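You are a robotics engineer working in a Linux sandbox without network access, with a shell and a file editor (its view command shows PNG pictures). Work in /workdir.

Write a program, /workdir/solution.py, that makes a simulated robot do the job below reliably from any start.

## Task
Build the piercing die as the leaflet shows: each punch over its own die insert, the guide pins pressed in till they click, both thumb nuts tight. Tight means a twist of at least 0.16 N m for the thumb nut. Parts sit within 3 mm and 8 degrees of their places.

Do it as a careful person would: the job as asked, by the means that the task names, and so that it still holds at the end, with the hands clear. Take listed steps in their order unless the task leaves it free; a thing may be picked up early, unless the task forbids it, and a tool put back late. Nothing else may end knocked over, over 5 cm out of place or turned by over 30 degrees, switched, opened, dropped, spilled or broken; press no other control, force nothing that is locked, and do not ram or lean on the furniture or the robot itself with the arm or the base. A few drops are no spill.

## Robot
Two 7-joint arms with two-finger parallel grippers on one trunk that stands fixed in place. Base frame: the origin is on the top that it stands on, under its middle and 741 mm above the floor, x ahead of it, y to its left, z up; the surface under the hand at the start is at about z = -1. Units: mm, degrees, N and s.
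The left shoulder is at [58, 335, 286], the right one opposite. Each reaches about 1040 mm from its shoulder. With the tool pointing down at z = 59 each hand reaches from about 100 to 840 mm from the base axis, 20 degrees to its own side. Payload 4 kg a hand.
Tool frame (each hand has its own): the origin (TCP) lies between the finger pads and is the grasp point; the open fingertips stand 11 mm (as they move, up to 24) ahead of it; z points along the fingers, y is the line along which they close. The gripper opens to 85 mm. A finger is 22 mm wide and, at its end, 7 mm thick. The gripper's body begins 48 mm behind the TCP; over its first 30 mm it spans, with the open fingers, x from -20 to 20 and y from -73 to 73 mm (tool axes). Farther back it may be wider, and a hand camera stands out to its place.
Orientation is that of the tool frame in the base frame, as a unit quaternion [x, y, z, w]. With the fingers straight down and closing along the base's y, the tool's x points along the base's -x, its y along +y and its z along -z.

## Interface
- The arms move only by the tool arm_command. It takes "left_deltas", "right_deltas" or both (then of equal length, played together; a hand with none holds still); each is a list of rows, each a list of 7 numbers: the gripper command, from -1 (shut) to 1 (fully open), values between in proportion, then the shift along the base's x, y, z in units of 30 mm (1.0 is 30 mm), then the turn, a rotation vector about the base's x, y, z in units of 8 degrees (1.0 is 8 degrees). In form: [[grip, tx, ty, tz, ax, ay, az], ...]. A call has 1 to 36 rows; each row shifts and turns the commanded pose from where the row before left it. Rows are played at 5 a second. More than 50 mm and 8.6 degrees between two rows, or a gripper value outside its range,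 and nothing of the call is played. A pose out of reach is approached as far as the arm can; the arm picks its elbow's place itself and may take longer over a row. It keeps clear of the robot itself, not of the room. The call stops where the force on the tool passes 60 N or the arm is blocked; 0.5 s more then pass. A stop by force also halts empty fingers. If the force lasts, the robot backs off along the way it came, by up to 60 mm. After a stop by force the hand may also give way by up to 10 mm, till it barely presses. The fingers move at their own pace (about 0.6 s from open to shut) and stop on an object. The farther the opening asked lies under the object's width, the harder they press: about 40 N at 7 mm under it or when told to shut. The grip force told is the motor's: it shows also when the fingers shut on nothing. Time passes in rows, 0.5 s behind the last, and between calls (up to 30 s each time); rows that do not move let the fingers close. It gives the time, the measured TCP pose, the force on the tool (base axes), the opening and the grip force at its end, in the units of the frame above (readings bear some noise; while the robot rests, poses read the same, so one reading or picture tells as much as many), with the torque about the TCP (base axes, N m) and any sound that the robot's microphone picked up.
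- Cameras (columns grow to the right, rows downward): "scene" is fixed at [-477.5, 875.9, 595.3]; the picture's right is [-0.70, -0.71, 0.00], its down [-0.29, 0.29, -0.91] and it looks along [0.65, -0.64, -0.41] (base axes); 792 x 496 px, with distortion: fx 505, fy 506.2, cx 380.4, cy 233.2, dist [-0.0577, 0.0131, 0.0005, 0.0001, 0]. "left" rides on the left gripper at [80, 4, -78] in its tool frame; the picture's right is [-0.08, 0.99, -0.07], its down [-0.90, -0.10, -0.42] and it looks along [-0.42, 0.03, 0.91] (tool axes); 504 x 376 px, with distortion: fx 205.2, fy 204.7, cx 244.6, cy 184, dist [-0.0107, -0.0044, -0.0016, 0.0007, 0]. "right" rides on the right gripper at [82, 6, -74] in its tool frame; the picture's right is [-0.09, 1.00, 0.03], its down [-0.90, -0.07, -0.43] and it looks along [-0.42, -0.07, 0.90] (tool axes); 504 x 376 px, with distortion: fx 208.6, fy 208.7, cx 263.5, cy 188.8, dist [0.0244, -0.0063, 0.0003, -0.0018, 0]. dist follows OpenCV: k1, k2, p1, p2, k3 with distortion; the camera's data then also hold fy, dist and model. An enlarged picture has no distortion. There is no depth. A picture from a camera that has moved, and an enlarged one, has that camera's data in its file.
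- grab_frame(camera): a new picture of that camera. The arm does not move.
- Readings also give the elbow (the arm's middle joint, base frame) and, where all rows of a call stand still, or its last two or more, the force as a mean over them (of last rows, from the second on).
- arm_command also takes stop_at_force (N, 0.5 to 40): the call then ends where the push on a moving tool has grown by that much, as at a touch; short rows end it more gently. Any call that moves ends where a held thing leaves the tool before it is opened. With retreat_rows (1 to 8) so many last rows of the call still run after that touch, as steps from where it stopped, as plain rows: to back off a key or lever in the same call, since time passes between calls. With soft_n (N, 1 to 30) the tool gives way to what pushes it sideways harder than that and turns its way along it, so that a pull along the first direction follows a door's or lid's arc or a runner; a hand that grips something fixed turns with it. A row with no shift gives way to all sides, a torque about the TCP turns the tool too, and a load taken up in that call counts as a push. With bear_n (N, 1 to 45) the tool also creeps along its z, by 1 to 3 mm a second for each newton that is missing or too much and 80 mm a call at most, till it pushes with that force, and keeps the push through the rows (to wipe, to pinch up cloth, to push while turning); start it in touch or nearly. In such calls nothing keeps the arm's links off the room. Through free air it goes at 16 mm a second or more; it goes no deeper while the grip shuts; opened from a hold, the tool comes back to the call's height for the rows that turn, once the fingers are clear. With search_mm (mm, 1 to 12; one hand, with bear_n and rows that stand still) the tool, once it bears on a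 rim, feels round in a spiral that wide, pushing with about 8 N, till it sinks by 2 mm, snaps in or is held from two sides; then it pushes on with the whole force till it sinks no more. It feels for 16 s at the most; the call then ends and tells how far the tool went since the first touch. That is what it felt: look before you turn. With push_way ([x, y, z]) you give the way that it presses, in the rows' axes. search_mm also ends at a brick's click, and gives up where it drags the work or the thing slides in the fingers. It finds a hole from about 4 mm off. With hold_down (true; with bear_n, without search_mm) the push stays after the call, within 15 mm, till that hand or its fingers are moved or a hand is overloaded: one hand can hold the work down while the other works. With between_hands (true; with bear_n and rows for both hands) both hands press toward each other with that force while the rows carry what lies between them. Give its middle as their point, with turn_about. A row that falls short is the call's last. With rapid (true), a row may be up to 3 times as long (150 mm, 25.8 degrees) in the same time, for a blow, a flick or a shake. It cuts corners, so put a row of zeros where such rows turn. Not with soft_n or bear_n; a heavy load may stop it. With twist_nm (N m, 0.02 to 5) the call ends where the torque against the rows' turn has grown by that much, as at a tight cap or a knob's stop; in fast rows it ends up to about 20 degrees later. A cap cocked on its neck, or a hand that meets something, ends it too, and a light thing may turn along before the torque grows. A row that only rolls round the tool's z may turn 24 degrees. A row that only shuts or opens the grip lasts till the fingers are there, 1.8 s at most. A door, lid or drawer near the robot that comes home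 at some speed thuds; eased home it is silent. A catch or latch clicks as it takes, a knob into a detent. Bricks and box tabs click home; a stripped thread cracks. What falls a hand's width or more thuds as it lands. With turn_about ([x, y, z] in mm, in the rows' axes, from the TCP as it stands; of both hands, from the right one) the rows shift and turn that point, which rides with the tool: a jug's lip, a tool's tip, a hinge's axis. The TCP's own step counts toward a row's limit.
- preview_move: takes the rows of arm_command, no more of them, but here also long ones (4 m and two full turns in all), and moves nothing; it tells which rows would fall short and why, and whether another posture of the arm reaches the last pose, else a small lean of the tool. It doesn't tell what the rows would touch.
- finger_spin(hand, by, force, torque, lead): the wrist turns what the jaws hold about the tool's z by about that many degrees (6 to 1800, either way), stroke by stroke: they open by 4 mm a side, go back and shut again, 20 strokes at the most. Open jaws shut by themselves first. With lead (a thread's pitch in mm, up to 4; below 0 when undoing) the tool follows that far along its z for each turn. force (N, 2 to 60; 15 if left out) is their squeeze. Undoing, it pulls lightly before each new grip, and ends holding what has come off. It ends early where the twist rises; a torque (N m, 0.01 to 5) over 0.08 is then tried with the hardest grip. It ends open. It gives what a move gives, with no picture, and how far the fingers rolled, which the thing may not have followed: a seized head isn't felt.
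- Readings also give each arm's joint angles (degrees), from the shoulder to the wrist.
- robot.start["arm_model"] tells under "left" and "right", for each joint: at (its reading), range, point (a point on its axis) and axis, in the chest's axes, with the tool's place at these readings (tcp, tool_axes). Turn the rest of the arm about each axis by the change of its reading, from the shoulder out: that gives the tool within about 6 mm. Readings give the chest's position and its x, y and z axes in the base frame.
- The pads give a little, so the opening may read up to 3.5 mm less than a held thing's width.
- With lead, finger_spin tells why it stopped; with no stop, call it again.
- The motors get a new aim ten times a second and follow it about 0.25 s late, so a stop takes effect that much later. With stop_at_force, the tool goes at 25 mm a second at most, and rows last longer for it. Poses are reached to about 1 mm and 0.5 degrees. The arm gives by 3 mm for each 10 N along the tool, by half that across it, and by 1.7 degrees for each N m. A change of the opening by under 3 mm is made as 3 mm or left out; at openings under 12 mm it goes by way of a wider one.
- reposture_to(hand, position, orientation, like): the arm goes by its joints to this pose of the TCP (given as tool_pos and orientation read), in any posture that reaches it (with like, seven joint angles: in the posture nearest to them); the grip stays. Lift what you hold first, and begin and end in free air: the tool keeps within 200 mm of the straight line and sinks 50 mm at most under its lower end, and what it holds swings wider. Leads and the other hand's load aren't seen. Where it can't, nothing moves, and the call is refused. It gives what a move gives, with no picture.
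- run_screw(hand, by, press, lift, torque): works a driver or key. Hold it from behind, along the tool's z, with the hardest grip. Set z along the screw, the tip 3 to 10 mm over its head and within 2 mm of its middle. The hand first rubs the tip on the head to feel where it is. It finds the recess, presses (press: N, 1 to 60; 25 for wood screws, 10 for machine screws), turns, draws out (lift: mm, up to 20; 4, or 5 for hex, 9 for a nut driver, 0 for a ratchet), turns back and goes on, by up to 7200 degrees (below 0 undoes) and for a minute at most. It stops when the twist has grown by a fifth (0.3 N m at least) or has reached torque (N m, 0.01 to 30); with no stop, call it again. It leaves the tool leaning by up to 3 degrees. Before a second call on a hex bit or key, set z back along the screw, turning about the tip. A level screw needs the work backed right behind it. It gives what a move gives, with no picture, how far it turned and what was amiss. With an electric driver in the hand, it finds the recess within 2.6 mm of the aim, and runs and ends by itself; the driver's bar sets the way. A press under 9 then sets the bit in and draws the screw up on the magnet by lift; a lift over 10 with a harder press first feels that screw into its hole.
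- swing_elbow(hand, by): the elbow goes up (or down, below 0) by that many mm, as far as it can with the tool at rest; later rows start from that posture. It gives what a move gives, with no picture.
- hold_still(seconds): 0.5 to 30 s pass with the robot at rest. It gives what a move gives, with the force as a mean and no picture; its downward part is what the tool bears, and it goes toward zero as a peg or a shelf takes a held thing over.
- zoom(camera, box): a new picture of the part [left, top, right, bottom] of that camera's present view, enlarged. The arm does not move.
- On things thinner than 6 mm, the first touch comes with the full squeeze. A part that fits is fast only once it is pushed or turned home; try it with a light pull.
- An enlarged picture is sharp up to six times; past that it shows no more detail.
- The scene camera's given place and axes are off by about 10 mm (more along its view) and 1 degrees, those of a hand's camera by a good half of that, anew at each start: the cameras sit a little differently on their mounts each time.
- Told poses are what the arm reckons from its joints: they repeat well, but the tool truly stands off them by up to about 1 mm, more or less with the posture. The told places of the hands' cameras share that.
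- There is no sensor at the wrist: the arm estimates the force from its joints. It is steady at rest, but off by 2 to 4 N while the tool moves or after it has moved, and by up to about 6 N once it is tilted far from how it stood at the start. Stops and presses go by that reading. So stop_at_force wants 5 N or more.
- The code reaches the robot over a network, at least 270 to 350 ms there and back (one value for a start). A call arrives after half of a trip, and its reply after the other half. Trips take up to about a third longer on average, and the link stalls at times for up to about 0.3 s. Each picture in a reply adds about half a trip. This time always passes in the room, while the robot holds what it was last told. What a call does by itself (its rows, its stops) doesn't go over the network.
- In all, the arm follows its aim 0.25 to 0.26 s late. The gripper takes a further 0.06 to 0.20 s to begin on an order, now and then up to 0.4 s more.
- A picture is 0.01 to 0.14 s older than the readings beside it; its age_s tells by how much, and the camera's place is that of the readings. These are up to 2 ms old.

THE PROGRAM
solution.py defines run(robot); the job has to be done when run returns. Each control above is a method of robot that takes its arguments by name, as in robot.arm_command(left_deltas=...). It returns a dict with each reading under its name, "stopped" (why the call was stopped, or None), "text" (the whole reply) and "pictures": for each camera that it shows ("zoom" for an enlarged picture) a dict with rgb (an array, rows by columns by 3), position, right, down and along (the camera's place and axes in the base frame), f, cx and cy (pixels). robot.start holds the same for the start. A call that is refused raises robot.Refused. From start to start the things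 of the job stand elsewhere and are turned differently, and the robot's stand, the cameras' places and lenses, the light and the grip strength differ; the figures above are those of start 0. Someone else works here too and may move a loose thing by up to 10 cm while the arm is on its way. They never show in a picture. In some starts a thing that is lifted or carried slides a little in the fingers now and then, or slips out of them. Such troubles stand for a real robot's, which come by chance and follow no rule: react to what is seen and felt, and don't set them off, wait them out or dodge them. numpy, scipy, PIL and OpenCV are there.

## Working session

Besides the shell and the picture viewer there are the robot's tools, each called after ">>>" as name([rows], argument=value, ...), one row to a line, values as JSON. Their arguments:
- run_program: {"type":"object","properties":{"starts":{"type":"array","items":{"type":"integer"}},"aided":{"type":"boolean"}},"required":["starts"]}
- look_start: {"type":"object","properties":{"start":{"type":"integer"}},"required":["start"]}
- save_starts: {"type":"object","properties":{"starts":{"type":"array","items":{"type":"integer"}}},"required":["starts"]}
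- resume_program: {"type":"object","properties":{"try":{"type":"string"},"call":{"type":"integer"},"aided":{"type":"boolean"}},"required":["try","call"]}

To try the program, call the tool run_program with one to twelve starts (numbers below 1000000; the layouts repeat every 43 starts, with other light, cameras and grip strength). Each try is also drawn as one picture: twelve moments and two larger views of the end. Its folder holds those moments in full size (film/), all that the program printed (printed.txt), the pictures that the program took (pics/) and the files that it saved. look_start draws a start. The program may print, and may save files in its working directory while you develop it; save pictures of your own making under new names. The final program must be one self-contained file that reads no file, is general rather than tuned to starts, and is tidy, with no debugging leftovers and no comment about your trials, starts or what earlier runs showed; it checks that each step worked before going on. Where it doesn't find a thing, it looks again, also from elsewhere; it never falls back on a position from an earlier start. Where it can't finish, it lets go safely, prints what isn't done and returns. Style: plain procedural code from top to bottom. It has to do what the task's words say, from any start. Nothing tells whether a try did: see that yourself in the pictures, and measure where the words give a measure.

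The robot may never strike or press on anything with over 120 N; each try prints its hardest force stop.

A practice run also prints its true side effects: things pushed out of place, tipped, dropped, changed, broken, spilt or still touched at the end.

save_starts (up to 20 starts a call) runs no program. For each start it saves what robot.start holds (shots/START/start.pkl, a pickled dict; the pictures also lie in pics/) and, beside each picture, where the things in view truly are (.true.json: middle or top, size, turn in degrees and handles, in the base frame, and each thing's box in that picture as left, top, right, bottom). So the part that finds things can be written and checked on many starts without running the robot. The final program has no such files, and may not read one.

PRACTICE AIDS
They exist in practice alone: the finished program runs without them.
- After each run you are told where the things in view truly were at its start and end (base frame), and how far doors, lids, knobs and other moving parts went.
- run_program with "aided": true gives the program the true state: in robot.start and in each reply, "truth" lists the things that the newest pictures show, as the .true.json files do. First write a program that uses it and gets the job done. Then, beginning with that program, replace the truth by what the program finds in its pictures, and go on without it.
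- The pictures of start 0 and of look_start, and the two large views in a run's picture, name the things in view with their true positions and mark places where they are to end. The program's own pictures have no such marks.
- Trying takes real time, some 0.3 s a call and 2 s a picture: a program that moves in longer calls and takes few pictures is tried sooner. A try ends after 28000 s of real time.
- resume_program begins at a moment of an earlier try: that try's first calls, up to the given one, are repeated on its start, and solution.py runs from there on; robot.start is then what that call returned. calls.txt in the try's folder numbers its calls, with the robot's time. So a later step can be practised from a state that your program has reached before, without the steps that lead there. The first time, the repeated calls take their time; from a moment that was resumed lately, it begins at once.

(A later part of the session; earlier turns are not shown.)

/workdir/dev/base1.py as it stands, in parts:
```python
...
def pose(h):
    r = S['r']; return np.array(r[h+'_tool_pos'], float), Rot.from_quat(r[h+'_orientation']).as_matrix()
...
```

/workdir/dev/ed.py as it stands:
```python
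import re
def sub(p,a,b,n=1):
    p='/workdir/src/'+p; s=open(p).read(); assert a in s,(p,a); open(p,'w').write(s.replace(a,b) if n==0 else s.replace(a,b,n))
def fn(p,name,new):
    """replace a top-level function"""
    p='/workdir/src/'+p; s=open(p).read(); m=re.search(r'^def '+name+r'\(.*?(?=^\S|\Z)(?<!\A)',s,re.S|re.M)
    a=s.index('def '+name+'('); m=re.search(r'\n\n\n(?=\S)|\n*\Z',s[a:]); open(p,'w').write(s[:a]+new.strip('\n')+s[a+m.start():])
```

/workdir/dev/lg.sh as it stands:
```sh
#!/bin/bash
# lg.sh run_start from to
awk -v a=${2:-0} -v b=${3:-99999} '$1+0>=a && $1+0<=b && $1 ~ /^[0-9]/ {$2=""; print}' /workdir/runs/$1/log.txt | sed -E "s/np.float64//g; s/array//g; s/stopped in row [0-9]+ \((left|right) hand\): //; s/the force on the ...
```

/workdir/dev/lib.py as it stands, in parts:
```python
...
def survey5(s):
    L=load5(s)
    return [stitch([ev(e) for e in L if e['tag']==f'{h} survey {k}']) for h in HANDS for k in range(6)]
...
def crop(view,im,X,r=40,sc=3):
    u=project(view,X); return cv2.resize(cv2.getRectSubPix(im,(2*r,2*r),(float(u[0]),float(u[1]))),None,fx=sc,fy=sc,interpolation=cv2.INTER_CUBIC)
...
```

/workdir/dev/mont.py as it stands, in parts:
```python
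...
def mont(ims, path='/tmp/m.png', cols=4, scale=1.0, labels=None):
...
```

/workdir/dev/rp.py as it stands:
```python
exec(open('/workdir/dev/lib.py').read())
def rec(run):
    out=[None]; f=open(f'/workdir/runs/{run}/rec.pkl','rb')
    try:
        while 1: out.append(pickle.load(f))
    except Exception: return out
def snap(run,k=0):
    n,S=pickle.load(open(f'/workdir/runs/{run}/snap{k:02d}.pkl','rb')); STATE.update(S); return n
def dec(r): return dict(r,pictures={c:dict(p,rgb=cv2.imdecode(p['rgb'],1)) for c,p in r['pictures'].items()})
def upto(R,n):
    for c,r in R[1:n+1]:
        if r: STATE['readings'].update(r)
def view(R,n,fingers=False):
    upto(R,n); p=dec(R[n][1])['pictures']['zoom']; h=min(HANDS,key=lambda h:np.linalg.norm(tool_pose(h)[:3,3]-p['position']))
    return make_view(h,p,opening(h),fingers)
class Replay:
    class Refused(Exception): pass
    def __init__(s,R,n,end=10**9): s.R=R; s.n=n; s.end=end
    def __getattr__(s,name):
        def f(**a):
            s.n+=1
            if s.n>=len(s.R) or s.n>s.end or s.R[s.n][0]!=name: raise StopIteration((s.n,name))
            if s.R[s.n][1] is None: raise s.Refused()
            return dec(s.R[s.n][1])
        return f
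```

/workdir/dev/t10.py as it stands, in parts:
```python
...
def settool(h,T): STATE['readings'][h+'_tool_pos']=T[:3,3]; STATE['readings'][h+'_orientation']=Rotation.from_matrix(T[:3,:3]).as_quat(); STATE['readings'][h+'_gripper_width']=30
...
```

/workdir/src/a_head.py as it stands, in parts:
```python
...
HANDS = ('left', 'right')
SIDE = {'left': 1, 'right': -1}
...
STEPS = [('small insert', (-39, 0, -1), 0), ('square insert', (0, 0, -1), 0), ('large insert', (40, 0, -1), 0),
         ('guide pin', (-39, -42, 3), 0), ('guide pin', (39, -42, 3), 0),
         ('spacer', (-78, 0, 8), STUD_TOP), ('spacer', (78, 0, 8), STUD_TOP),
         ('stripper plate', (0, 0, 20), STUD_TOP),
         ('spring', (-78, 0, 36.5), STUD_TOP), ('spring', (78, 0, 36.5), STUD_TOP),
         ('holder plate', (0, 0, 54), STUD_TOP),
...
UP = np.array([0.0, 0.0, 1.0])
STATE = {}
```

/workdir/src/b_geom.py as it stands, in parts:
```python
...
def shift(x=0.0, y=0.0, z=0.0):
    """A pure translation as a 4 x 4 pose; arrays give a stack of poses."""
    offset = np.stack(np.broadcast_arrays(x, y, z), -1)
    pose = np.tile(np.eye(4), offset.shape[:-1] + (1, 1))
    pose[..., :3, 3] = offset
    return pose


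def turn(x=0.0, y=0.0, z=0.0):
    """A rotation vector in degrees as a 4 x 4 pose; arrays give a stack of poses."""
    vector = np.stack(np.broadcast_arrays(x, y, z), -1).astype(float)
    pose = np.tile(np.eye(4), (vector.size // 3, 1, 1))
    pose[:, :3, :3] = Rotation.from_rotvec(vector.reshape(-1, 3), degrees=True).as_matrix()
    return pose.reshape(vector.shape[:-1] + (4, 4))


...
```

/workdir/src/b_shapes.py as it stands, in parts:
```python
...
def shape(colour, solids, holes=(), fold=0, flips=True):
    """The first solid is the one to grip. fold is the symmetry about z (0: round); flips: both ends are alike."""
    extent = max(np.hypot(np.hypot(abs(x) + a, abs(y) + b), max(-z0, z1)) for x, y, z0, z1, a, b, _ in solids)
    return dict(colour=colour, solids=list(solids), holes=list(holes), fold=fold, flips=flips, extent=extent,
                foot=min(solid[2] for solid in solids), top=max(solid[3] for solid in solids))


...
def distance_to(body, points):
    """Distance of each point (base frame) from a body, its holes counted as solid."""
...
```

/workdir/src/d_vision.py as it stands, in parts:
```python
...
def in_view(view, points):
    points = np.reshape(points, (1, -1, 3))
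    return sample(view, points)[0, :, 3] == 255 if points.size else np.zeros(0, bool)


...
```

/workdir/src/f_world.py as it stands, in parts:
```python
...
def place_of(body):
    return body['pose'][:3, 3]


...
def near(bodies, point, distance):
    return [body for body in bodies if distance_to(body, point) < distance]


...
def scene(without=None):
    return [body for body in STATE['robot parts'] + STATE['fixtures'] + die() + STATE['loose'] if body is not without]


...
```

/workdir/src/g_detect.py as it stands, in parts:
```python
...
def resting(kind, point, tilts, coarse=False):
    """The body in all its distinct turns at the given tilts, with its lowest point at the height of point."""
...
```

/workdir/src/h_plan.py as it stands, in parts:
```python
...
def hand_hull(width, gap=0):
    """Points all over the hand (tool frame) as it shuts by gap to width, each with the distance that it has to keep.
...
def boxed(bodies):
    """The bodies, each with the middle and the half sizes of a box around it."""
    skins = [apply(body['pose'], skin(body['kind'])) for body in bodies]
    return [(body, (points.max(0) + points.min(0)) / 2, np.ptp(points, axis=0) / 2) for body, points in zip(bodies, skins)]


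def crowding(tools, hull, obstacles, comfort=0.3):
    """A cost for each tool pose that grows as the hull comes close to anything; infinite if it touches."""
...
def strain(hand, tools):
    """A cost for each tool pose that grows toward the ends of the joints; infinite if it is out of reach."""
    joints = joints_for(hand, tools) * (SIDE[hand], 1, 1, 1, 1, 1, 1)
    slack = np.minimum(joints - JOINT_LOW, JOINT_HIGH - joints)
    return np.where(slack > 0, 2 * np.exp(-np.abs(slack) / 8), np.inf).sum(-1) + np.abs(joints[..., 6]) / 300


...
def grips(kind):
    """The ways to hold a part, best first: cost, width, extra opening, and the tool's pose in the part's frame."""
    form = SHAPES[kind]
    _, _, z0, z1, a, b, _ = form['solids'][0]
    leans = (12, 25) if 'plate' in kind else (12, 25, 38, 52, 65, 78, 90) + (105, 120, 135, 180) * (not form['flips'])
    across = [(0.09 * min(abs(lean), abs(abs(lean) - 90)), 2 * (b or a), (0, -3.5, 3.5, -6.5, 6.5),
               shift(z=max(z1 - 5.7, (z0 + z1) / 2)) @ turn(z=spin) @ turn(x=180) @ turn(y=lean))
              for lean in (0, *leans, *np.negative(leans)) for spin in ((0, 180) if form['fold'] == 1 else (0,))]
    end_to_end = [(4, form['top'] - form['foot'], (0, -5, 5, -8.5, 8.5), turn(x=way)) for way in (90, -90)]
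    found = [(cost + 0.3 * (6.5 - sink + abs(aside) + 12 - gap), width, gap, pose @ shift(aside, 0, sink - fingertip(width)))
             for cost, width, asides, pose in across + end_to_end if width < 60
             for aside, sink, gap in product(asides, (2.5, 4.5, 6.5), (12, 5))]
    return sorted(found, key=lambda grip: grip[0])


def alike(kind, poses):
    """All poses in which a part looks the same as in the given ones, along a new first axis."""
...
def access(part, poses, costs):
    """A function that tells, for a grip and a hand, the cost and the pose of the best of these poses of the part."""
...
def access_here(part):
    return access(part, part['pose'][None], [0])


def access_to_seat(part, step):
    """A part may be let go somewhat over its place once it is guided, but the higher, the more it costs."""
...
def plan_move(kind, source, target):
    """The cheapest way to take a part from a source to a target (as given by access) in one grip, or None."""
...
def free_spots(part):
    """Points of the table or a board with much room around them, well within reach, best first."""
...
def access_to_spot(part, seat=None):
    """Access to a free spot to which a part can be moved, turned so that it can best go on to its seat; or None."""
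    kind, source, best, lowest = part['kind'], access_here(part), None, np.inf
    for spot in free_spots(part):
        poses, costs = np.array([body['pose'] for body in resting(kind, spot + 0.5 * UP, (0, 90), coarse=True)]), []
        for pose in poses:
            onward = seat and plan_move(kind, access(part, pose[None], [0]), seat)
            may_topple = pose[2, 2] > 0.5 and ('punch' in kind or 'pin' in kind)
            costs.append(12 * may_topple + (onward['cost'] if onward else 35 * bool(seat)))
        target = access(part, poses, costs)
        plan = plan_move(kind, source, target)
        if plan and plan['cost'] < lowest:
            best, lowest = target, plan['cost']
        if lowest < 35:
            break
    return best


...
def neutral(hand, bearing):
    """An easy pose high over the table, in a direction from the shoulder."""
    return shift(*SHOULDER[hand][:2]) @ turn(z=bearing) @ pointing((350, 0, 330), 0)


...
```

View /tmp/m.png

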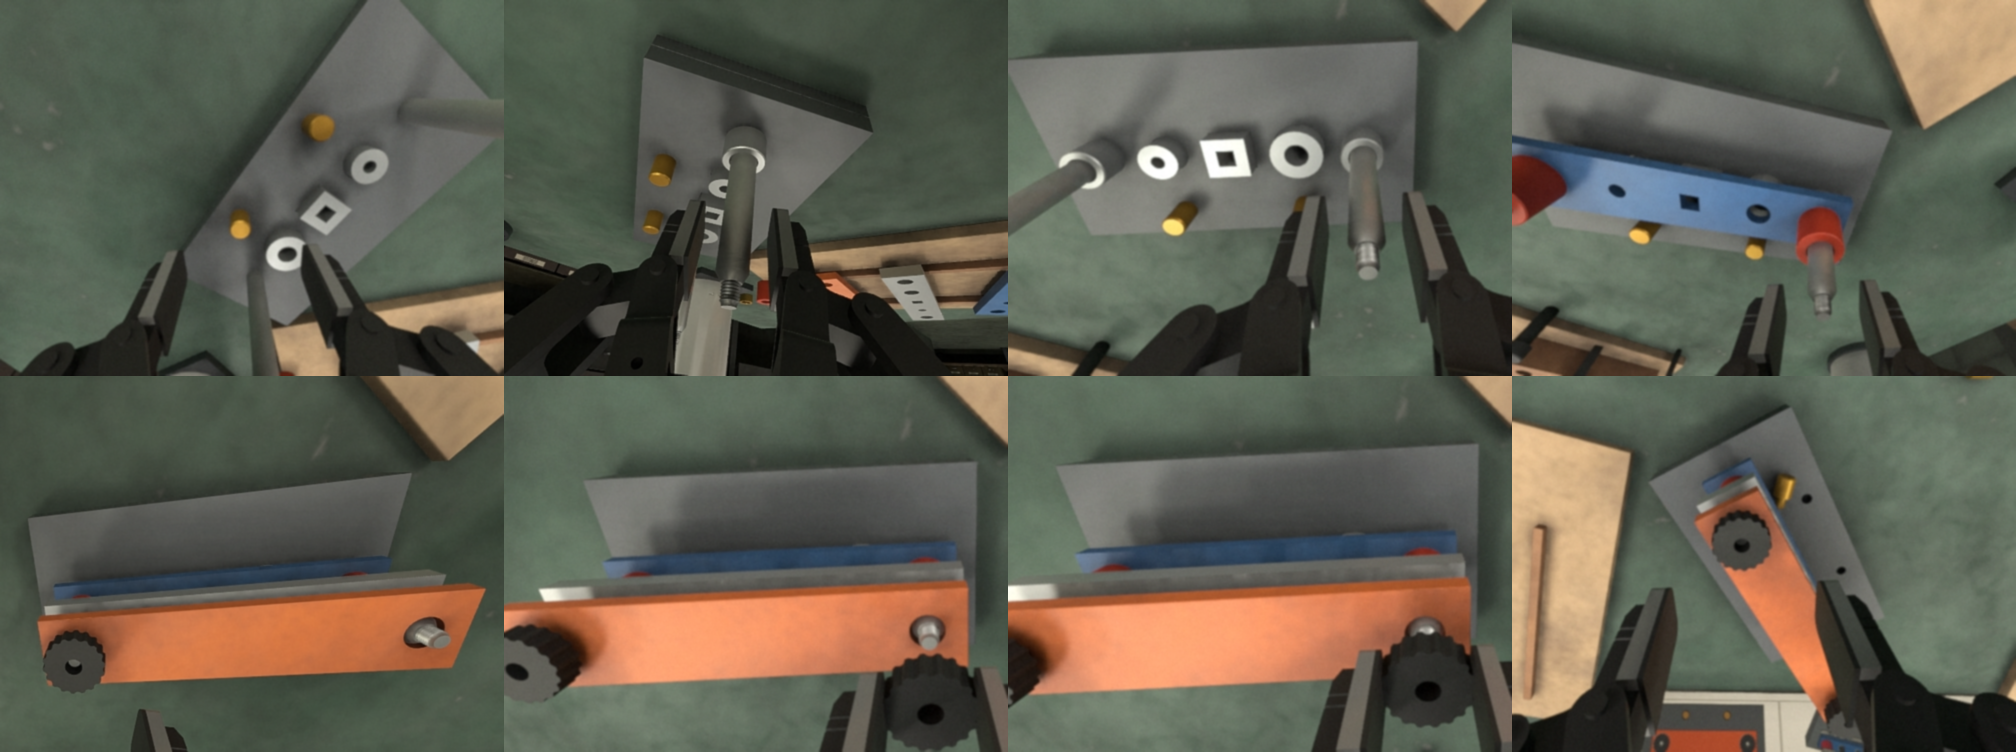

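```bash
cd /workdir && cat > /tmp/a.py <<'E'
exec(open('/workdir/dev/rp.py').read())
ims=[]
for f in (sorted(glob.glob('runs/012_start12/film/*'))[-1],'runs/016_start12/film/00_1531s.png','runs/016_start12/film/03_1699s.png'):
    im=cv2.imread(f)[...,::-1]; h,w=im.shape[:2]; print(f,im.shape); ims.append(cv2.resize(im[int(.46*h):int(.68*h),int(.44*w):int(.72*w)],None,fx=3,fy=3,interpolation=cv2.INTER_CUBIC))
s=pickle.load(open('runs/016_start12/start.pkl','rb')); print(s['pictures'].keys())
mont(ims,cols=3)
E
python /tmp/a.py
```

```text
runs/012_start12/film/11_2021s.png (400, 640, 3)
runs/016_start12/film/00_1531s.png (400, 640, 3)
runs/016_start12/film/03_1699s.png (400, 640, 3)
dict_keys(['zoom'])
```

View /tmp/m.png

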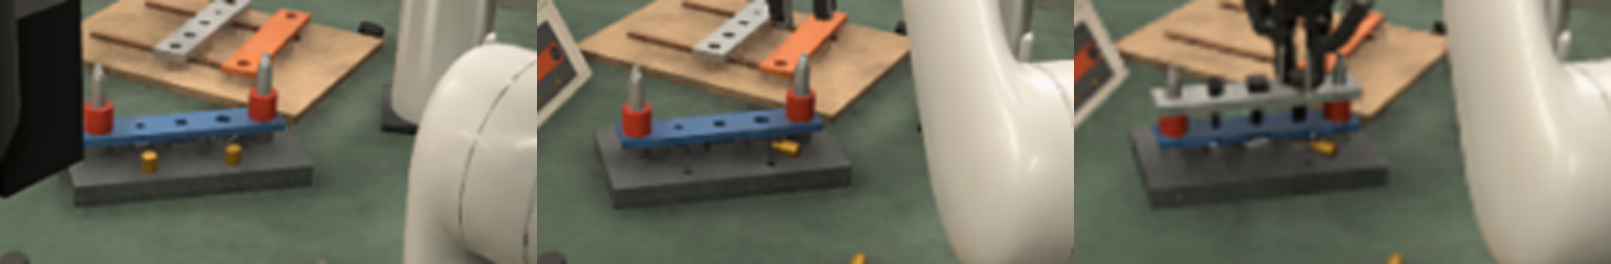

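```bash
cd /workdir && cat src/g_detect.py; cat dev/why.py | head -30
```

```text
# ---------------------------------------------------------------- finding loose parts

def hue(shades):
    return shades[..., ::2] - shades[..., 1:2]


def disc(radius):
    return cv2.getStructuringElement(cv2.MORPH_ELLIPSE, (2 * round(radius) + 1,) * 2)


def foreground(view):
    """A coarse copy of a downward view whose image holds, per pixel, the colour of what no known body explains.

    0 is unknown, 1 is background, and from 2 on the colours follow in the order of COLOURS.
    """
    image = cv2.resize(view['image'], None, fx=0.5, fy=0.5, interpolation=cv2.INTER_AREA)
    view = dict(view, f=view['f'] / 2, centre=view['centre'] / 2 - 0.25)
    shades = brightness(image) - STATE['cameras'][view['hand']]['grey']
    hues, light = hue(shades), shades[..., 1]
    material, hidden = np.zeros(light.shape, np.uint8), (image[..., 3] < 255).astype(np.uint8)
    for body in scene():
        form = SHAPES[body['kind']]
        for k, prism in enumerate(form['solids'] + form['holes']):
            points = apply(body['pose'], prism_points(prism))
            if form['colour'] == 'wood' and prism in form['solids']:
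                paint(material, view, points, 3 if k else 2)
            else:
                paint(hidden, view, points, 1)
            if body['kind'] == 'shoe' and k == 0:
                paint(material, view, points[prism_points(prism)[:, 2] == 0], 1)
                paint(hidden, view, points[prism_points(prism)[:, 2] == 0], 0)
    shown = (cv2.dilate(hidden, disc(1)) == 0) & (image[..., 3] == 255)
    plain = np.zeros(light.shape, bool)
    for value in np.unique(material[shown]):
        typical = hues[shown & (material == value) & ((hues[..., 0] < -0.07) | (value > 0))]
        usual = np.median(typical, 0) if len(typical) else np.float32(HUES['table'])
        strength = np.clip(hues @ usual / (usual @ usual + 1e-6), 0.7, 1.1)[..., None]
        around = cv2.dilate((material == value).astype(np.uint8), disc(2)) > 0
        plain |= around & (np.linalg.norm(hues - strength * usual, axis=2) < 0.06)
    weight = (plain & shown).astype(np.float32)
    light = light - cv2.blur(light * weight, (41, 41)) / (cv2.blur(weight, (41, 41)) + 1e-6)
    plain &= (material != 1) | (np.abs(light) < 0.25)
    labels = 3 + np.linalg.norm(hues[..., None, :] - np.float32(list(HUES.values())), axis=3).argmin(2)
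    labels[(labels == 3) & (light < -0.1)] = 2
    odd = (~plain & (labels < 2 + len(COLOURS))).astype(np.uint8)
    odd = cv2.morphologyEx(odd, cv2.MORPH_OPEN, disc(1)) > 0
    return dict(view, image=(np.where(odd, labels, 1) * shown).astype(np.uint8))


def labels_at(mask, points):
    return cv2.remap(mask['image'], project(mask, points).astype(np.float32), None, cv2.INTER_NEAREST)


def shows(labels, colour):
    return np.isin(labels, [COLOURS.index(look) + 2 for look in MAY_LOOK.get(colour, [colour])])


def colour_votes(masks, grid, wanted):
    """For each point of a grid, how far the views agree that it shows one of the wanted colours."""
    labels = np.array([labels_at(mask, grid) for mask in masks])
    own = np.any([shows(labels, colour) for colour in wanted], 0).sum(0)
    return (own / (own + 1.5 * (labels == 1).sum(0) + 0.3 * (labels > 1).sum(0) + 0.3)).astype(np.float32)


def resting(kind, point, tilts, coarse=False):
    """The body in all its distinct turns at the given tilts, with its lowest point at the height of point."""
    form = SHAPES[kind]
    step, roll_step = (45, 45) if coarse else (240 / form['extent'], 240 / form['solids'][0][4])
    rolls = 360 / form['fold'] * fractions(360 / form['fold'], roll_step) if form['fold'] else [0]
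    poses = []
    for tilt in tilts:
        if tilt % 180 == 0 and (tilt == 0 or not form['flips']):
            poses += list(turn(z=rolls) @ turn(y=tilt))
        elif 'plate' not in kind and (tilt <= 90 or not form['flips']):
            span = 180 if tilt == 90 and form['flips'] else 360
            poses += list(turn(z=span * fractions(span, step if tilt == 90 else 1.6 * step)) @ turn(y=tilt))
    return [dict(kind=kind, pose=shift(*point - apply(pose, skin(kind))[:, 2].min() * UP) @ pose) for pose in poses]


def lean_of(body):
    """By how many degrees a body is off standing or lying."""
    return (angle_between(body['pose'][:3, 2], UP) + 45) % 90 - 45


def levelled(body):
    """A body that all but stands or lies is taken to do so exactly."""
    if abs(lean_of(body)) > 90 / SHAPES[body['kind']]['extent']:
        return None
    return dict(body, pose=nudged(body['pose'], np.r_[0, 0, 0, lean_of(body) * unit(np.cross(body['pose'][:3, 2], UP))]))


def refine(body, views, others, reaches=(3, 2, 1.5, 1)):
    """Fits a loose part to the views: resting level on the floor under it, unless the pictures say otherwise."""
    free = fit(body, views, reaches, others, slack=(5, 5, 2, 6, 6, 10))
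    level = levelled(free) or levelled(body)
    if level is None:
        return free
    if abs(gap_under(level)) < 4:
        level['pose'] = shift(z=-gap_under(level)) @ level['pose']
    level = fit(level, views, reaches[1:], others, slack=(5, 5, 0.1, 0.01, 0.01, 10))
    return level if level['match'] > free['match'] - 0.05 else free


def merit(body, masks):
    """How well edges, colour and support speak for a fitted part: about 0.6 or more for a true one."""
    points = apply(body['pose'], skin(body['kind']) * (0.8, 0.8, 0.95))[None]
    labels = np.hstack([labels_at(mask, points) for mask in masks])
    own = shows(labels, SHAPES[body['kind']]['colour']).sum() / ((labels > 0).sum() + 1)
    filled = (labels > 1).sum() / ((labels > 0).sum() + 1)
    hovering = max(0, abs(gap_under(body)) - 2.5)
    leans_on_nothing = abs(lean_of(body)) > 10 and min(distance_to(other, points).min() for other in scene()) > 8
    return (body['match'] * min(1, body['length'] / 120) - max(0, 0.3 - own) - 0.5 * max(0, 0.7 - filled)
            - min(0.3, 0.03 * hovering) - 0.12 * leans_on_nothing - 0.12 * (body['pose'][2, 2] < -0.9))


def identify(kinds, point, views, masks):
    """The part of one of the kinds that best explains the pictures around a point."""
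    others = near(scene(), point, 70)
    shown = [k for k, mask in enumerate(masks) if labels_at(mask, point[None, None])[0, 0]]
    shown = sorted(shown, key=lambda k: np.linalg.norm(place_of(views[k]) - point))[:4]
    views, masks = [views[k] for k in shown], [masks[k] for k in shown]
    floors = floor_at(point + box_points((-24, -24, 15), (24, 24, 15), 3)) - STATE['table']
    best = dict(merit=0)
    for tilt_groups in (((0, 180), (90,)), ((22, 158), (45, 135), (68, 112))) if shown else ():
        for kind, tilts in product(kinds, tilt_groups):
            guesses = resting(kind, np.r_[point[:2], STATE['table']], tilts)
            reach, step, lifts = SHAPES[kind]['extent'] + 6, 2.4, np.unique(np.round(floors / 4)) * 4
            if 'plate' in kind:
                step, lifts = 5, np.union1d(lifts, [20])
            for guess in search(guesses, views[:3], (reach, reach), step, lifts, touching=point)[:3] if guesses else ():
                body = refine(guess, views, others, (1.3 * step, step, 1.5, 1))
                best = max(best, dict(body, merit=merit(body, masks)), key=lambda found: found['merit'])
        if best['merit'] > 0.68:
            break
    return best


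def level_grid(low, high, pitch):
    return np.insert(np.moveaxis(np.mgrid[low[0]:high[0]:pitch, low[1]:high[1]:pitch], 0, -1).astype(float),
                     2, STATE['table'], -1)


def map_clutter(views):
    """Notes the wide areas that are not bare table: other things, and whatever lies past its edge."""
    grid = level_grid(MAP_CORNER, MAP_CORNER + MAP_SIZE, MAP_CELL) + 15 * UP
    labels = np.array([labels_at(foreground(view), grid) for view in views])
    unseen = labels.max(0) == 0
    odd = cv2.blur(np.float32((labels > 1).sum(0) > 2 * (labels == 1).sum(0)), (5, 5)) > 0.3
    odd &= floor_at(grid + 100 * UP) < STATE['table'] + 1
    wide = cv2.morphologyEx(np.uint8(odd | unseen), cv2.MORPH_OPEN, disc(8))
    areas = cv2.connectedComponents(1 - cv2.dilate(wide, disc(1)))[1]
    table = areas == np.bincount(areas[areas > 0], minlength=2).argmax()
    beside_robot = np.min([distance_to(body, grid) for body in STATE['robot parts']], 0) < 70
    STATE['clutter'] = MAP_CELL * cv2.distanceTransform(np.uint8(table | unseen | beside_robot), cv2.DIST_L2, 3)


def find_parts(views, wanted, low, high):
    """Adds to the loose parts those of the wanted kinds (a list with repeats) that show between two corners.

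    Returns the points at which something of a wanted colour showed but could not be made out, the likeliest first.
    """
    masks = [foreground(view) for view in views]
    grid = level_grid(low, high, 3)
    grid[..., 2] = floor_at(grid + 105 * UP)
    busy = cv2.blur(colour_votes(masks, grid, COLOURS), (31, 31)) * (grid[..., 2] < STATE['table'] + 1)
    remote = np.min([distance_to(body, grid) for body in STATE['fixtures'][:2] + die()[:1]], 0)
    weight = np.exp(-(busy / 0.25) ** 2) / (1 + (remote / 250) ** 2) * (clutter_distance(grid) > 0)
    wanted, doubts = list(wanted), []
    for needed, colour in product((0.58, 0.5), ('blue', 'orange', 'red', 'white', 'black', 'brass')):
        lifts, votes, misses = (8, 20, 48) if colour == 'black' else (8, 20), None, 0
        while misses < 6 and (kinds := sorted({kind for kind in wanted if SHAPES[kind]['colour'] == colour})):
            if votes is None:
                votes = weight * [cv2.GaussianBlur(colour_votes(masks, grid + lift * UP, [colour]), (0, 0), 2)
                                  for lift in lifts]
            if votes.max() < 0.06:
                break
            k, i, j = np.unravel_index(votes.argmax(), votes.shape)
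            point = grid[i, j] + lifts[k] * UP
            vote = votes[k, i, j]
            votes *= np.linalg.norm(grid[..., :2] - point[:2], axis=2) > 14
            if colour_votes(masks, point + box_points((-6, -6, 0), (6, 6, 0), 3)[None], [colour]).mean() < 0.05:
                continue
            body = identify(kinds, point, views, masks)
            TRACE.append((colour, point, vote, body))
            if body['merit'] < needed:
                misses += 1
                doubts.append((body['merit'], colour, point))
                continue
            STATE['loose'].append(body)
            wanted.remove(body['kind'])
            for mask, solid in product(masks, SHAPES[body['kind']]['solids']):
                paint(mask['image'], mask, apply(body['pose'], prism_points(solid) * 1.05), 0)
    colours = [SHAPES[kind]['colour'] for kind in wanted]
    return [point for _, colour, point in sorted(doubts, key=lambda doubt: -doubt[0]) if colour in colours]
from t10 import *
def why(part,n=5):
    kind=part['kind']; poses=alike(kind,part['pose'][None]).reshape(-1,4,4); obs=near(scene(part),place_of(part),150); R=[]
    for (c,w,gap,g),h in product(grips(kind),HANDS):
        T=poses@g; T=T[(T[:,2,2]<-.45)&(abs(T[:,2,1])<.2)]
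        if not len(T) or gap>5: continue
        T=T[np.isfinite(strain(h,T)+strain(h,shift(z=90)@T))]
        if not len(T): continue
        H=hand_hull(w,gap); P=apply(T,H[:,:3]); P=np.concatenate([P,P+HOVER*UP],1); m=np.tile(H[:,3],2)
        D=np.array([P[...,2]-STATE['table']-m]+[distance_to(b,P)-m for b in obs]); bad=np.maximum(0,-D).sum((0,2)); i=bad.argmin(); k,j=np.unravel_index(D[:,i].argmin(),D[:,i].shape)
        R.append((round(bad[i],1),h,round(c,1),w,round(angle_between(T[i,:3,2],-UP)),(['table']+[b['kind'] for b in obs])[k],tuple(H[j%len(H),:3].round()),j//len(H)))
    for r in sorted(R)[:n]: print(*r)
if __name__=='__main__':
  for s,X in ((0,(461,505,17)),(7,(90,-7,2))):
    STATE.update(pickle.load(open(f'world{s}.pkl','rb'))); p=near(STATE['loose'],np.array(X),3)[0]; print(p['pose'],STATE['table'],[(b['kind'],distance_to(b,apply(p['pose'],skin(p['kind']))[:]).min().round(1)) for b in near(scene(p),place_of(p),30)]); why(p)
    if s==0: print(np.linalg.inv(STATE['fixtures'][0]['pose'])@p['pose'])
```

```bash
cd /workdir && dev/lg.sh 012_start18 205 | grep -v "saf8\| shoe v.*True\|fit_part" | cut -c1-170 | tail -22; grep -A19 find_parts runs/012_start18/log.txt | tail -22 | grep "^   " | cut -c6-80
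```

```text
208 . arm {saf9} [241.3 80.8 52.8] F [1.5 -0.7 0.8] w 24.0 TOUCH
212 seen_in_place (square insert (0 0 -1) 0) 7.0 -> <square insert [-0.0 0.3 5.8 t1.4 h-0.6] m0.93/219> TRUE [-0. 1. 6.] t1
212 > press <square insert [-0.0 0.3 5.8 t1.4 h-0.6] m0.93/219> 35
217 . arm {saf7} [242.6 82.8 59.2] F [0.7 -1.6 6.3] w 0.0
218 . arm {'bear_n': 17.5} [242.9 83.9 57.6] F [0.0 -2.9 16.9] w 0.0
219 . arm {'bear_n': 35} [242.9 83.5 53.0] F [-2.9 -8.1 34.2] w 0.0
223 seen_in_place (square insert (0 0 -1) 0) 7.0 -> <square insert [-0.0 0.0 -0.1 t0.6 h-0.6] m0.90/198> TRUE [0. 0. 1.] t1
223 > do_step (large insert (40 0 -1) 0)
229 recheck (v229) -> True <large insert [339.4 397.4 20.7 t0.1 h0.3] m0.90/228>
232 recheck (v229 v232) -> True <large insert [339.4 397.4 20.9 t0.1 h20.2] m0.93/453>
235 < pick_up -> <plan left c7.9 w30 gap12 grip[1.1 -0.0 26.5 t168.0 h-0.0] target[204.0 95.3 21.1 h-49.6]>
237 . rep {} [344.5 281.5 176.7] F [-0.5 0.8 2.4] w 0.0 heard: thud stopped (left hand): the held thing left the tool
237 travel left [206.9 91.8 80.5 t167.9 h-49.6] -> False
237 < line_up -> False
239 > seek large insert
263 locate_shoe (v241 v249 v257) -> True <shoe [242.2 81.2 19.1 h160.4] m0.80/2678>
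263 find_parts (v241 v249 v257) (large insert large punch) (160.1 61.7) (520.1 501.7) -> () missing []
263 < seek -> None cpu3
263 > set_aside <large insert [310.4 137.4 7.8 t180.0 h-179.7] m0.77/844> fn
263 access_to_spot <large insert [310.4 137.4 7.8 t180.0 h-179.7] m0.77/844> fn -> None cpu15
263 < set_aside -> False cpu15
263 END cpu 50 MB 214 built 2
 <collar [110.0 -163.3 2.9 t0.0 h-0.2] m0.76/585> cpu14
 <stripper plate [478.6 -306.9 19.6 t0.0 h-82.0] m0.85/3269>
 <backing plate [334.2 -326.0 19.6 t0.0 h88.3] m0.75/3257>
 <spring [472.1 332.6 21.0 t0.0 h-0.4] m0.88/915>
 <spring [426.3 524.6 21.0 t0.0 h0.2] m0.86/693>
 <holder plate [405.3 -294.7 20.6 t0.0 h96.4] m0.86/3630>
 <spacer [194.2 253.2 8.8 t90.0 h-43.1] m0.60/574>
 <spacer [88.6 420.4 4.8 t0.0 h0.1] m0.72/415>
 <square punch [217.1 409.8 35.0 t0.0 h60.8] m0.75/681>
 <thumb nut [194.7 -389.9 3.8 t0.0 h-0.1] m0.70/514>
 <thumb nut [188.9 -340.1 3.8 t0.0 h-0.1] m0.62/372>
 <small punch [174.6 405.2 35.0 t0.0 h0.0] m0.84/445>
 <guide pin [396.2 476.9 15.5 t90.0 h152.9] m0.78/603>
 <guide pin [350.5 528.1 15.5 t90.0 h-37.4] m0.76/603>
 <collar [173.9 -266.7 2.9 t0.0 h-2.2] m0.72/607>
 <collar [110.0 -163.3 2.9 t0.0 h-0.2] m0.76/585>
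 <large insert [310.4 137.4 7.8 t180.0 h-179.7] m0.77/844>
 <large punch [332.4 354.9 19.6 t85.4 h99.0] m0.67/742> cpu1
```

```bash
cd /workdir && grep -m1 "<large punch" runs/012_start18/log.txt; cat > /tmp/a.py <<'E'
exec(open('/workdir/dev/rp.py').read())
R=rec('012_start18'); n=snap('012_start18',2); STATE['clicks']=0
for k in (234,235,236,237): r=R[k][1]; print(k,R[k][0],r['t'],r['left_tool_pos'],r['left_gripper_width'],r['left_gripper_force'],r['left_joint angles'])
p=[b for b in STATE['loose'] if b['kind']=='large insert'][0]; p['pose']=shift(310.4,137.4,7.8)@turn(x=180)
step=STEPS[2]; seat=access_to_seat(p,step); src=access_here(p); k='large insert'
print('dist shoe',distance_to(STATE['shoe'],place_of(p)))
G=grips(k)
def summ(acc):
    d={}
    for i,g in enumerate(G):
        for h in HANDS:
            c=acc(i,h)[0]+g[0]; key=(int(round(np.degrees(np.arctan2(g[3][2,0],-g[3][2,2])))) if abs(g[3][2,1])<.5 else 'e')
            if np.isfinite(c): d[key]=min(d.get(key,99),round(c))
    return d
print('src',summ(src)); print('seat',summ(seat))
for spot in free_spots(p)[:2]:
    print(spot)
    for b in resting(k,spot+.5*UP,(0,90),coarse=True)[:4]: print(b['pose'][:3,2],summ(access(p,b['pose'][None],[0])))
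E
time python /tmp/a.py
```

```text
      <large punch [346.3 324.4 35.0 t0.0 h-0.1] m0.80/733>
234 arm_command 407.0 [343.6, 398.9, 46.2] 29.6 38.3 [-14.8, 33.2, 0.5, 123.4, -2.4, 35.3, -2.9]
235 arm_command 408.8 [343.8, 398.9, 88.7] 29.6 37.9 [-14.5, 27.2, 0.7, 121.5, -2.1, 43.2, -3.3]
236 arm_command 410.5 [343.6, 398.6, 176.8] 29.6 37.1 [-14.2, 16.7, 1.0, 115.0, -1.6, 60.2, -4.0]
237 reposture_to 412.9 [344.5, 281.5, 176.7] 0.0 27.8 [8.5, 16.3, 0.3, 115.6, -1.3, 59.9, -4.8]
dist shoe 15.470918027702467
src {180: 11, -180: 11}
seat {0: 3, 12: 7, -12: 7, 25: 10, -25: 9, 38: 13, -38: 11, 52: 15, -52: 13}
[180.   -60.    -3.24]
[0. 0. 1.] {0: 2, 12: 3, -12: 3, 25: 4, -25: 4, 38: 6, 52: 6, -38: 5}
[0.92 0.38 0.  ] {90: 3, -90: 3, 78: 3, -78: 3, 65: 4, -65: 4, -38: 17, -52: 6, 'e': 6, 52: 14}
[0.38 0.92 0.  ] {90: 3, -90: 3, 78: 3, 105: 6, -105: 5, 65: 4, -65: 7, 'e': 5, 52: 14}
[-0.38  0.92  0.  ] {-90: 3, 78: 4, -78: 6, -105: 3, 65: 8, -120: 5, 'e': 5, -135: 7, -65: 17}
[400.   -60.    -3.24]
[0. 0. 1.] {0: 1, 12: 3, -12: 2, 25: 4, -25: 3, 38: 5, 52: 6, -38: 5}
[0.92 0.38 0.  ] {90: 1, -90: 2, 78: 2, -78: 3, 105: 3, -105: 3, 65: 10, -65: 4, 120: 5, -120: 5, -52: 14, 'e': 5, 135: 7, -135: 8}
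[0.38 0.92 0.  ] {90: 1, -90: 1, 78: 2, -78: 3, 105: 3, -105: 3, 65: 3, -65: 4, 120: 5, -120: 4, 52: 5, -38: 10, -52: 5, 'e': 5, 135: 7, -135: 11}
[-0.38  0.92  0.  ] {90: 2, -90: 1, 78: 3, -78: 3, 105: 3, -105: 3, 65: 16, -65: 4, 120: 5, -120: 4, -52: 12, 'e': 5, 52: 24, 135: 7, -135: 15}
real	0m10.372s
user	0m10.296s
sys	0m0.276s
```

```bash
cd /workdir && cat > /tmp/e.py <<'E'
exec(open('/workdir/dev/ed.py').read())
sub('h_plan.py',"(105, 120, 135, 180)","(105, 120, 135, 150, 165, 180)")
sub('h_plan.py',"spot + 0.5 * UP, (0, 90), coarse","spot + 0.5 * UP, (0, 90, 180), coarse")
sub('h_plan.py',"else 35 * bool(seat)))","else (30 - 10 * pose[2, 2]) * bool(seat)))")
E
python /tmp/e.py; cd dev; cat t10.py; python why.py; cat > /tmp/a.py <<'E'
exec(open('/workdir/dev/lib.py').read())
ims=[]
for s,X in ((0,(461,505,17)),(7,(90,-7,2))):
    V=survey5(s); X=np.array(X,float); V=sorted([v for v in V if in_view(v,X)[0]],key=lambda v:np.linalg.norm(place_of(v)-X))
    for v in V[:2]: ims.append(crop(v,v['image'][...,:3].copy(),X,120,2))
mont(ims,cols=4)
E
python /tmp/a.py
```

```text
from lib import *
def settool(h,T): STATE['readings'][h+'_tool_pos']=T[:3,3]; STATE['readings'][h+'_orientation']=Rotation.from_matrix(T[:3,:3]).as_quat(); STATE['readings'][h+'_gripper_width']=30
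def desc(p):
    g=p['grip']; return '%s c%.0f b%.0f/%.0f g%d'%(p['hand'][0],p['cost'],angle_between((p['source']@g)[:3,2],-UP),angle_between((p['target']@g)[:3,2],-UP),p['gap'])
if __name__=='__main__':
  for s in [int(a) for a in sys.argv[1:]]:
    STATE.update(pickle.load(open(f'world{s}.pkl','rb'))); STATE['readings']={}
    for h in HANDS: settool(h,neutral(h,60*SIDE[h]))
    out=[]; t0=time.time()
    for step in STEPS:
        P=[p for p in STATE['loose'] if p['kind']==step[0]]
        if P:
            t=time.time(); seat=access_to_seat(P[0],step); p=plan_move(step[0],access_here(P[0]),seat)
            if p: d=desc(p)+' r%.0f'%(p['target'][2,3]-STATE['shoe']['pose'][2,3]-step[1][2])
            else:
                g=access_to_spot(P[0],seat); q=g and plan_move(step[0],access_here(P[0]),g); d='NONE at %s'%place_of(P[0]).round() if g is None else 'via %s %d %s'%(q['target'][:2,3].round(),angle_between(q['target'][:3,2],UP),desc(q))
            if not p or p['cost']>7 or time.time()-t>3: out.append('%s %s %.0fs'%(step[0],d,time.time()-t))
            forget(P[0])
        STATE['built'].append(dict(kind=step[0],pose=shift(*step[1])))
    print(s,round(time.time()-t0),'s:',' | '.join(out),flush=True)
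[[  0.    -0.92  -0.4  460.68]
 [  0.    -0.4    0.92 504.69]
 [ -1.    -0.    -0.    16.74]
 [  0.     0.     0.     1.  ]] -1.0 [('parts board', np.float64(0.0))]
0.0 left 9.2 26 0 parts board (np.float64(-11.0), np.float64(-22.0), np.float64(24.0)) 0
0.0 left 9.8 26 0 parts board (np.float64(-11.0), np.float64(-22.0), np.float64(24.0)) 0
2.4 left 9.8 26 45 parts board (np.float64(2.0), np.float64(-19.0), np.float64(24.0)) 0
3.1 left 8.6 26 0 parts board (np.float64(-11.0), np.float64(20.0), np.float64(24.0)) 0
3.5 left 8.8 26 45 parts board (np.float64(-2.0), np.float64(-16.0), np.float64(24.0)) 0
[[ -0.    -0.94  -0.33 146.56]
 [  0.    -0.33   0.94 -73.46]
 [ -1.     0.     0.     7.01]
 [  0.     0.     0.     1.  ]]
[[ 1.   -0.    0.   90.17]
 [ 0.    1.   -0.   -7.47]
 [-0.    0.    1.    2.13]
 [ 0.    0.    0.    1.  ]] -4.0 []
0.6 left 8.7 23.0 38 post (np.float64(-20.0), np.float64(-29.0), np.float64(-15.0)) 1
0.6 left 8.7 23.0 38 post (np.float64(20.0), np.float64(29.0), np.float64(-15.0)) 1
0.6 right 8.7 23.0 38 post (np.float64(-20.0), np.float64(-29.0), np.float64(-15.0)) 1
0.6 right 8.7 23.0 38 post (np.float64(20.0), np.float64(29.0), np.float64(-15.0)) 1
8.8 left 7.8 23.0 38 table (np.float64(-11.0), np.float64(-18.0), np.float64(24.0)) 0
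```

View /tmp/m.png

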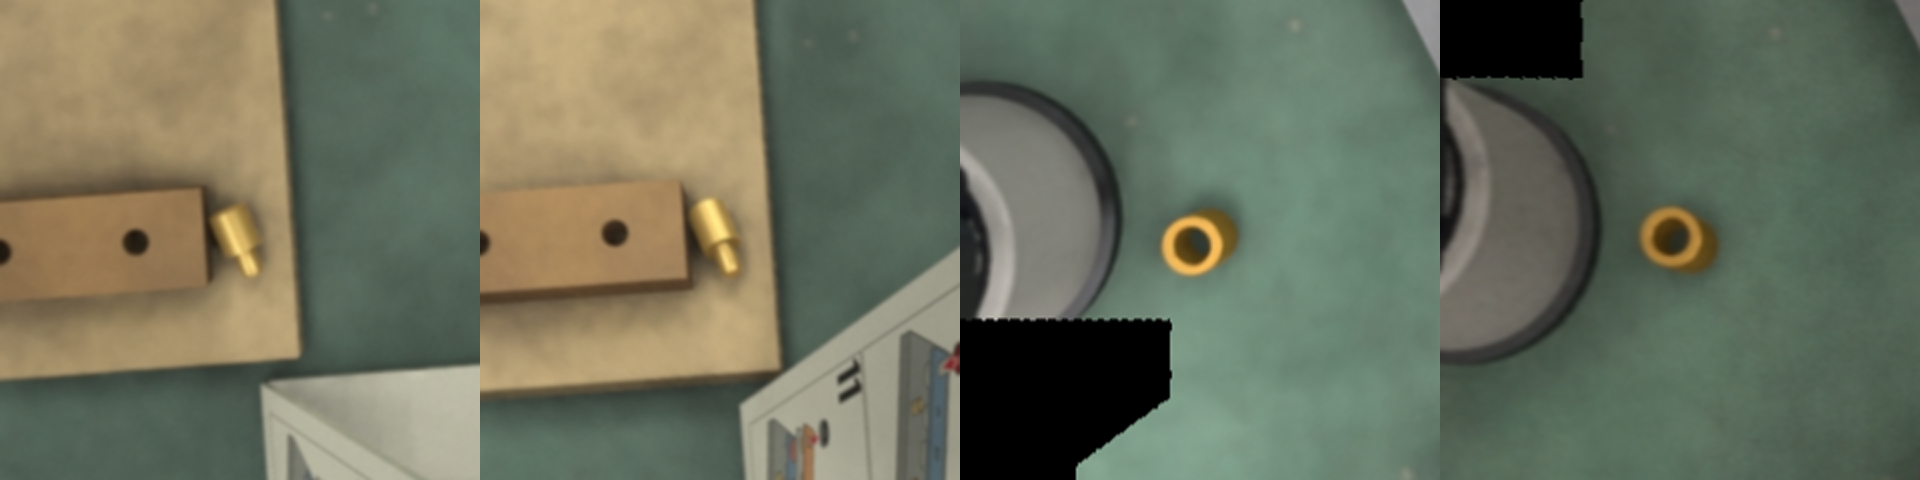

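```bash
cd /workdir/dev && (python t10.py 0 1 2 3 7 9 > /tmp/o1 & python t10.py 11 12 14 15 18 19 > /tmp/o2; wait; cat /tmp/o1 /tmp/o2)
```

```text
0 48 s: small insert l c10 b12/12 g12 r3 2s | square insert l c12 b25/25 g12 r3 1s | large insert l c12 b12/12 g12 r3 2s | guide pin via [240.  40.] 89 l c25 b0/0 g12 6s | guide pin NONE at [461. 505.  17.] 18s | small punch l c9 b52/52 g12 r9 2s | large punch l c7 b25/25 g12 r3 1s | collar l c8 b12/12 g12 r0 2s | collar l c10 b25/25 g12 r-0 2s | thumb nut via [180.  20.] 0 l c11 b25/25 g12 5s
1 36 s: small insert r c9 b0/0 g12 r-0 1s | guide pin l c19 b52/38 g12 r6 2s | guide pin via [420.   0.] 89 r c21 b0/0 g12 7s | spacer r c7 b25/25 g12 r-0 4s | spacer r c9 b10/38 g12 r3 6s | spring r c13 b38/52 g5 r-0 2s | thumb nut via [420.   0.] 0 r c8 b12/12 g12 5s | thumb nut via [420.   0.] 0 r c9 b25/25 g12 6s
2 24 s: guide pin via [180. 100.] 89 l c28 b12/12 g12 6s | guide pin l c25 b38/52 g5 r6 3s | small punch l c7 b25/25 g12 r3 1s | large punch r c19 b33/52 g12 r15 3s | collar l c10 b25/25 g12 r0 3s
3 30 s: small insert r c11 b25/25 g12 r3 2s | guide pin r c18 b52/38 g12 r6 2s | guide pin l c28 b38/52 g12 r6 2s | spacer l c7 b38/0 g12 r18 5s | collar r c9 b25/25 g12 r0 2s | collar l c11 b25/25 g12 r-0 3s | thumb nut via [380.  80.] 0 l c10 b25/25 g12 7s
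7 27 s: small insert l c13 b38/38 g12 r3 2s | square insert l c12 b12/12 g5 r3 1s | large insert l c9 b12/12 g12 r3 1s | guide pin via [ 200. -260.] 89 l c27 b0/0 g12 6s | guide pin via [ 200. -260.] 89 l c26 b0/0 g12 6s | spacer l c6 b25/25 g12 r0 3s | collar l c18 b38/38 g12 r-0 3s
9 28 s: small insert l c8 b12/12 g12 r3 1s | square insert l c11 b25/25 g12 r3 1s | guide pin l c25 b38/52 g12 r6 2s | guide pin l c18 b52/38 g12 r6 2s | spacer l c6 b25/25 g12 r-0 4s | spacer r c6 b0/0 g12 r18 6s | collar l c8 b12/12 g12 r0 2s | thumb nut via [180. -20.] 0 l c11 b24/25 g12 6s
11 29 s: guide pin l c29 b38/52 g12 r6 3s | guide pin via [180. 100.] 89 l c33 b0/15 g12 7s | spacer r c7 b0/0 g12 r18 5s | spacer r c6 b0/0 g12 r18 4s | thumb nut via [180. 100.] 0 r c14 b16/38 g12 6s
12 32 s: square insert l c12 b12/12 g12 r6 1s | large insert l c11 b12/12 g12 r3 2s | guide pin via [300.   0.] 89 l c32 b26/0 g5 11s | guide pin r c21 b52/38 g12 r6 2s | spacer r c6 b25/25 g12 r-0 4s | collar r c11 b38/38 g12 r0 2s | thumb nut via [180.   0.] 0 r c9 b43/0 g12 5s
14 37 s: guide pin via [180.   0.] 89 l c31 b15/15 g12 7s | guide pin l c22 b52/38 g12 r6 2s | spacer r c8 b0/0 g12 r18 7s | spring l c25 b38/52 g5 r-0 2s | collar r c9 b25/25 g12 r0 3s | collar l c11 b38/38 g12 r-0 3s | thumb nut via [180.   0.] 0 r c13 b38/38 g12 6s
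15 24 s: small insert r c9 b12/12 g12 r3 1s | guide pin l c25 b38/52 g12 r6 2s | guide pin l c32 b38/52 g5 r3 2s | large punch l c22 b38/52 g12 r15 3s | collar r c8 b12/12 g12 r-0 2s | collar r c9 b25/25 g12 r0 2s | thumb nut via [180.   0.] 0 r c9 b12/12 g12 4s
18 35 s: small insert r c10 b12/12 g12 r3 2s | large insert l c8 b12/12 g12 r3 1s | guide pin r c22 b52/38 g12 r6 2s | guide pin r c24 b38/52 g12 r6 2s | spacer via [180. -60.] 90 r c16 b30/30 g12 10s | spacer l c9 b38/38 g12 r0 5s | small punch r c8 b12/12 g12 r3 2s | square punch l c7 b25/25 g12 r3 1s | collar l c7 b12/12 g12 r0 2s | thumb nut via [180. -60.] 0 l c10 b12/12 g12 5s
19 32 s: square insert l c11 b25/25 g12 r3 1s | large insert l c8 b0/0 g12 r-0 1s | guide pin l c29 b38/52 g12 r6 3s | guide pin via [240.  20.] 89 l c24 b0/0 g12 6s | spacer l c6 b25/25 g12 r0 4s | spring l c7 b27/52 g12 r-0 2s | collar l c9 b12/12 g12 r0 3s | collar l c8 b25/25 g12 r-0 2s | thumb nut via [180.   0.] 0 r c13 b25/25 g12 5s
```

```bash
cd /workdir/dev && cat > /tmp/a.py <<'E'
import sys; sys.path.insert(0,'/workdir/dev')
from t10 import *
STATE.update(pickle.load(open('/workdir/dev/world0.pkl','rb'))); STATE['readings']={}
for h in HANDS: settool(h,neutral(h,60*SIDE[h]))
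p=near(STATE['loose'],np.array((461,505,17)),3)[0]; k=p['kind']; src=access_here(p); G=grips(k)
print([(round(g[0],1),g[1],g[2],round(src(i,'left')[0],1)) for i,g in enumerate(G) if np.isfinite(src(i,'left')[0])])
for st in STEPS[:4]: STATE['built'].append(dict(kind=st[0],pose=shift(*st[1])))
seat=access_to_seat(p,STEPS[4])
for spot in free_spots(p):
    print(spot,[round(q['cost']) if (q:=plan_move(k,access(p,b['pose'][None],[0]),seat)) else None for b in resting(k,spot+.5*UP,(0,90,180),coarse=True)])
E
time python /tmp/a.py
```

```text
[]
[240.  40.  -1.] [4, 21, 32, 27, None, None, 26, None, 19, None]
[360.  60.  -1.] [3, 24, 24, 22, 24, 24, 23, 23, 23, None]
[400. 180.  -1.] [3, None, 27, None, 24, 24, 20, 22, None, None]
[ 200. -300.   -1.] [7, 17, 23, None, None, None, None, 32, 31, None]
real	0m5.197s
user	0m5.241s
sys	0m0.151s
```

```bash
cd /workdir/dev && cat > /tmp/a.py <<'E'
import sys; sys.path.insert(0,'/workdir/dev')
from t10 import *
STATE.update(pickle.load(open('/workdir/dev/world0.pkl','rb'))); STATE['readings']={}
for h in HANDS: settool(h,neutral(h,60*SIDE[h]))
p=near(STATE['loose'],np.array((461,505,17)),3)[0]; k=p['kind']; G=grips(k)
poses=alike(k,p['pose'][None]).reshape(-1,4,4); obs=boxed(near(scene(p),place_of(p),150))
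for c,w,gap,g in G:
    if w==26 and gap==5 and 9.1<c<9.9:
        T=poses@g; T=T[T[:,2,2]<-.99]; print(c,g[:3,3],strain('left',T),[(o[0]['kind'],crowding(T,hand_hull(w,gap),[o])) for o in obs if crowding(T,hand_hull(w,gap),[o]).any()],crowding(T,hand_hull(w,gap)[:16],obs))
E
time python /tmp/a.py
```

```text
9.25 [-8.5  19.59 -0.  ] [inf] [('parts board', array([4.71])), ('leaflet', array([inf]))] [0.32]
9.25 [ 8.5  19.59 -0.  ] [inf] [('parts board', array([inf]))] [inf]
9.25 [ -8.5  -19.59  -0.  ] [0.32] [('parts board', array([inf]))] [inf]
9.25 [  8.5  -19.59  -0.  ] [0.24] [('parts board', array([4.71])), ('leaflet', array([inf]))] [0.32]
9.85 [-8.5  21.59 -0.  ] [inf] [('parts board', array([4.67])), ('leaflet', array([inf]))] [0.31]
9.85 [ 8.5  21.59 -0.  ] [inf] [('parts board', array([inf]))] [inf]
9.85 [ -8.5  -21.59  -0.  ] [0.31] [('parts board', array([inf]))] [inf]
9.85 [  8.5  -21.59  -0.  ] [0.24] [('parts board', array([4.67])), ('leaflet', array([inf]))] [0.31]
real	0m0.330s
user	0m0.507s
sys	0m0.024s
```

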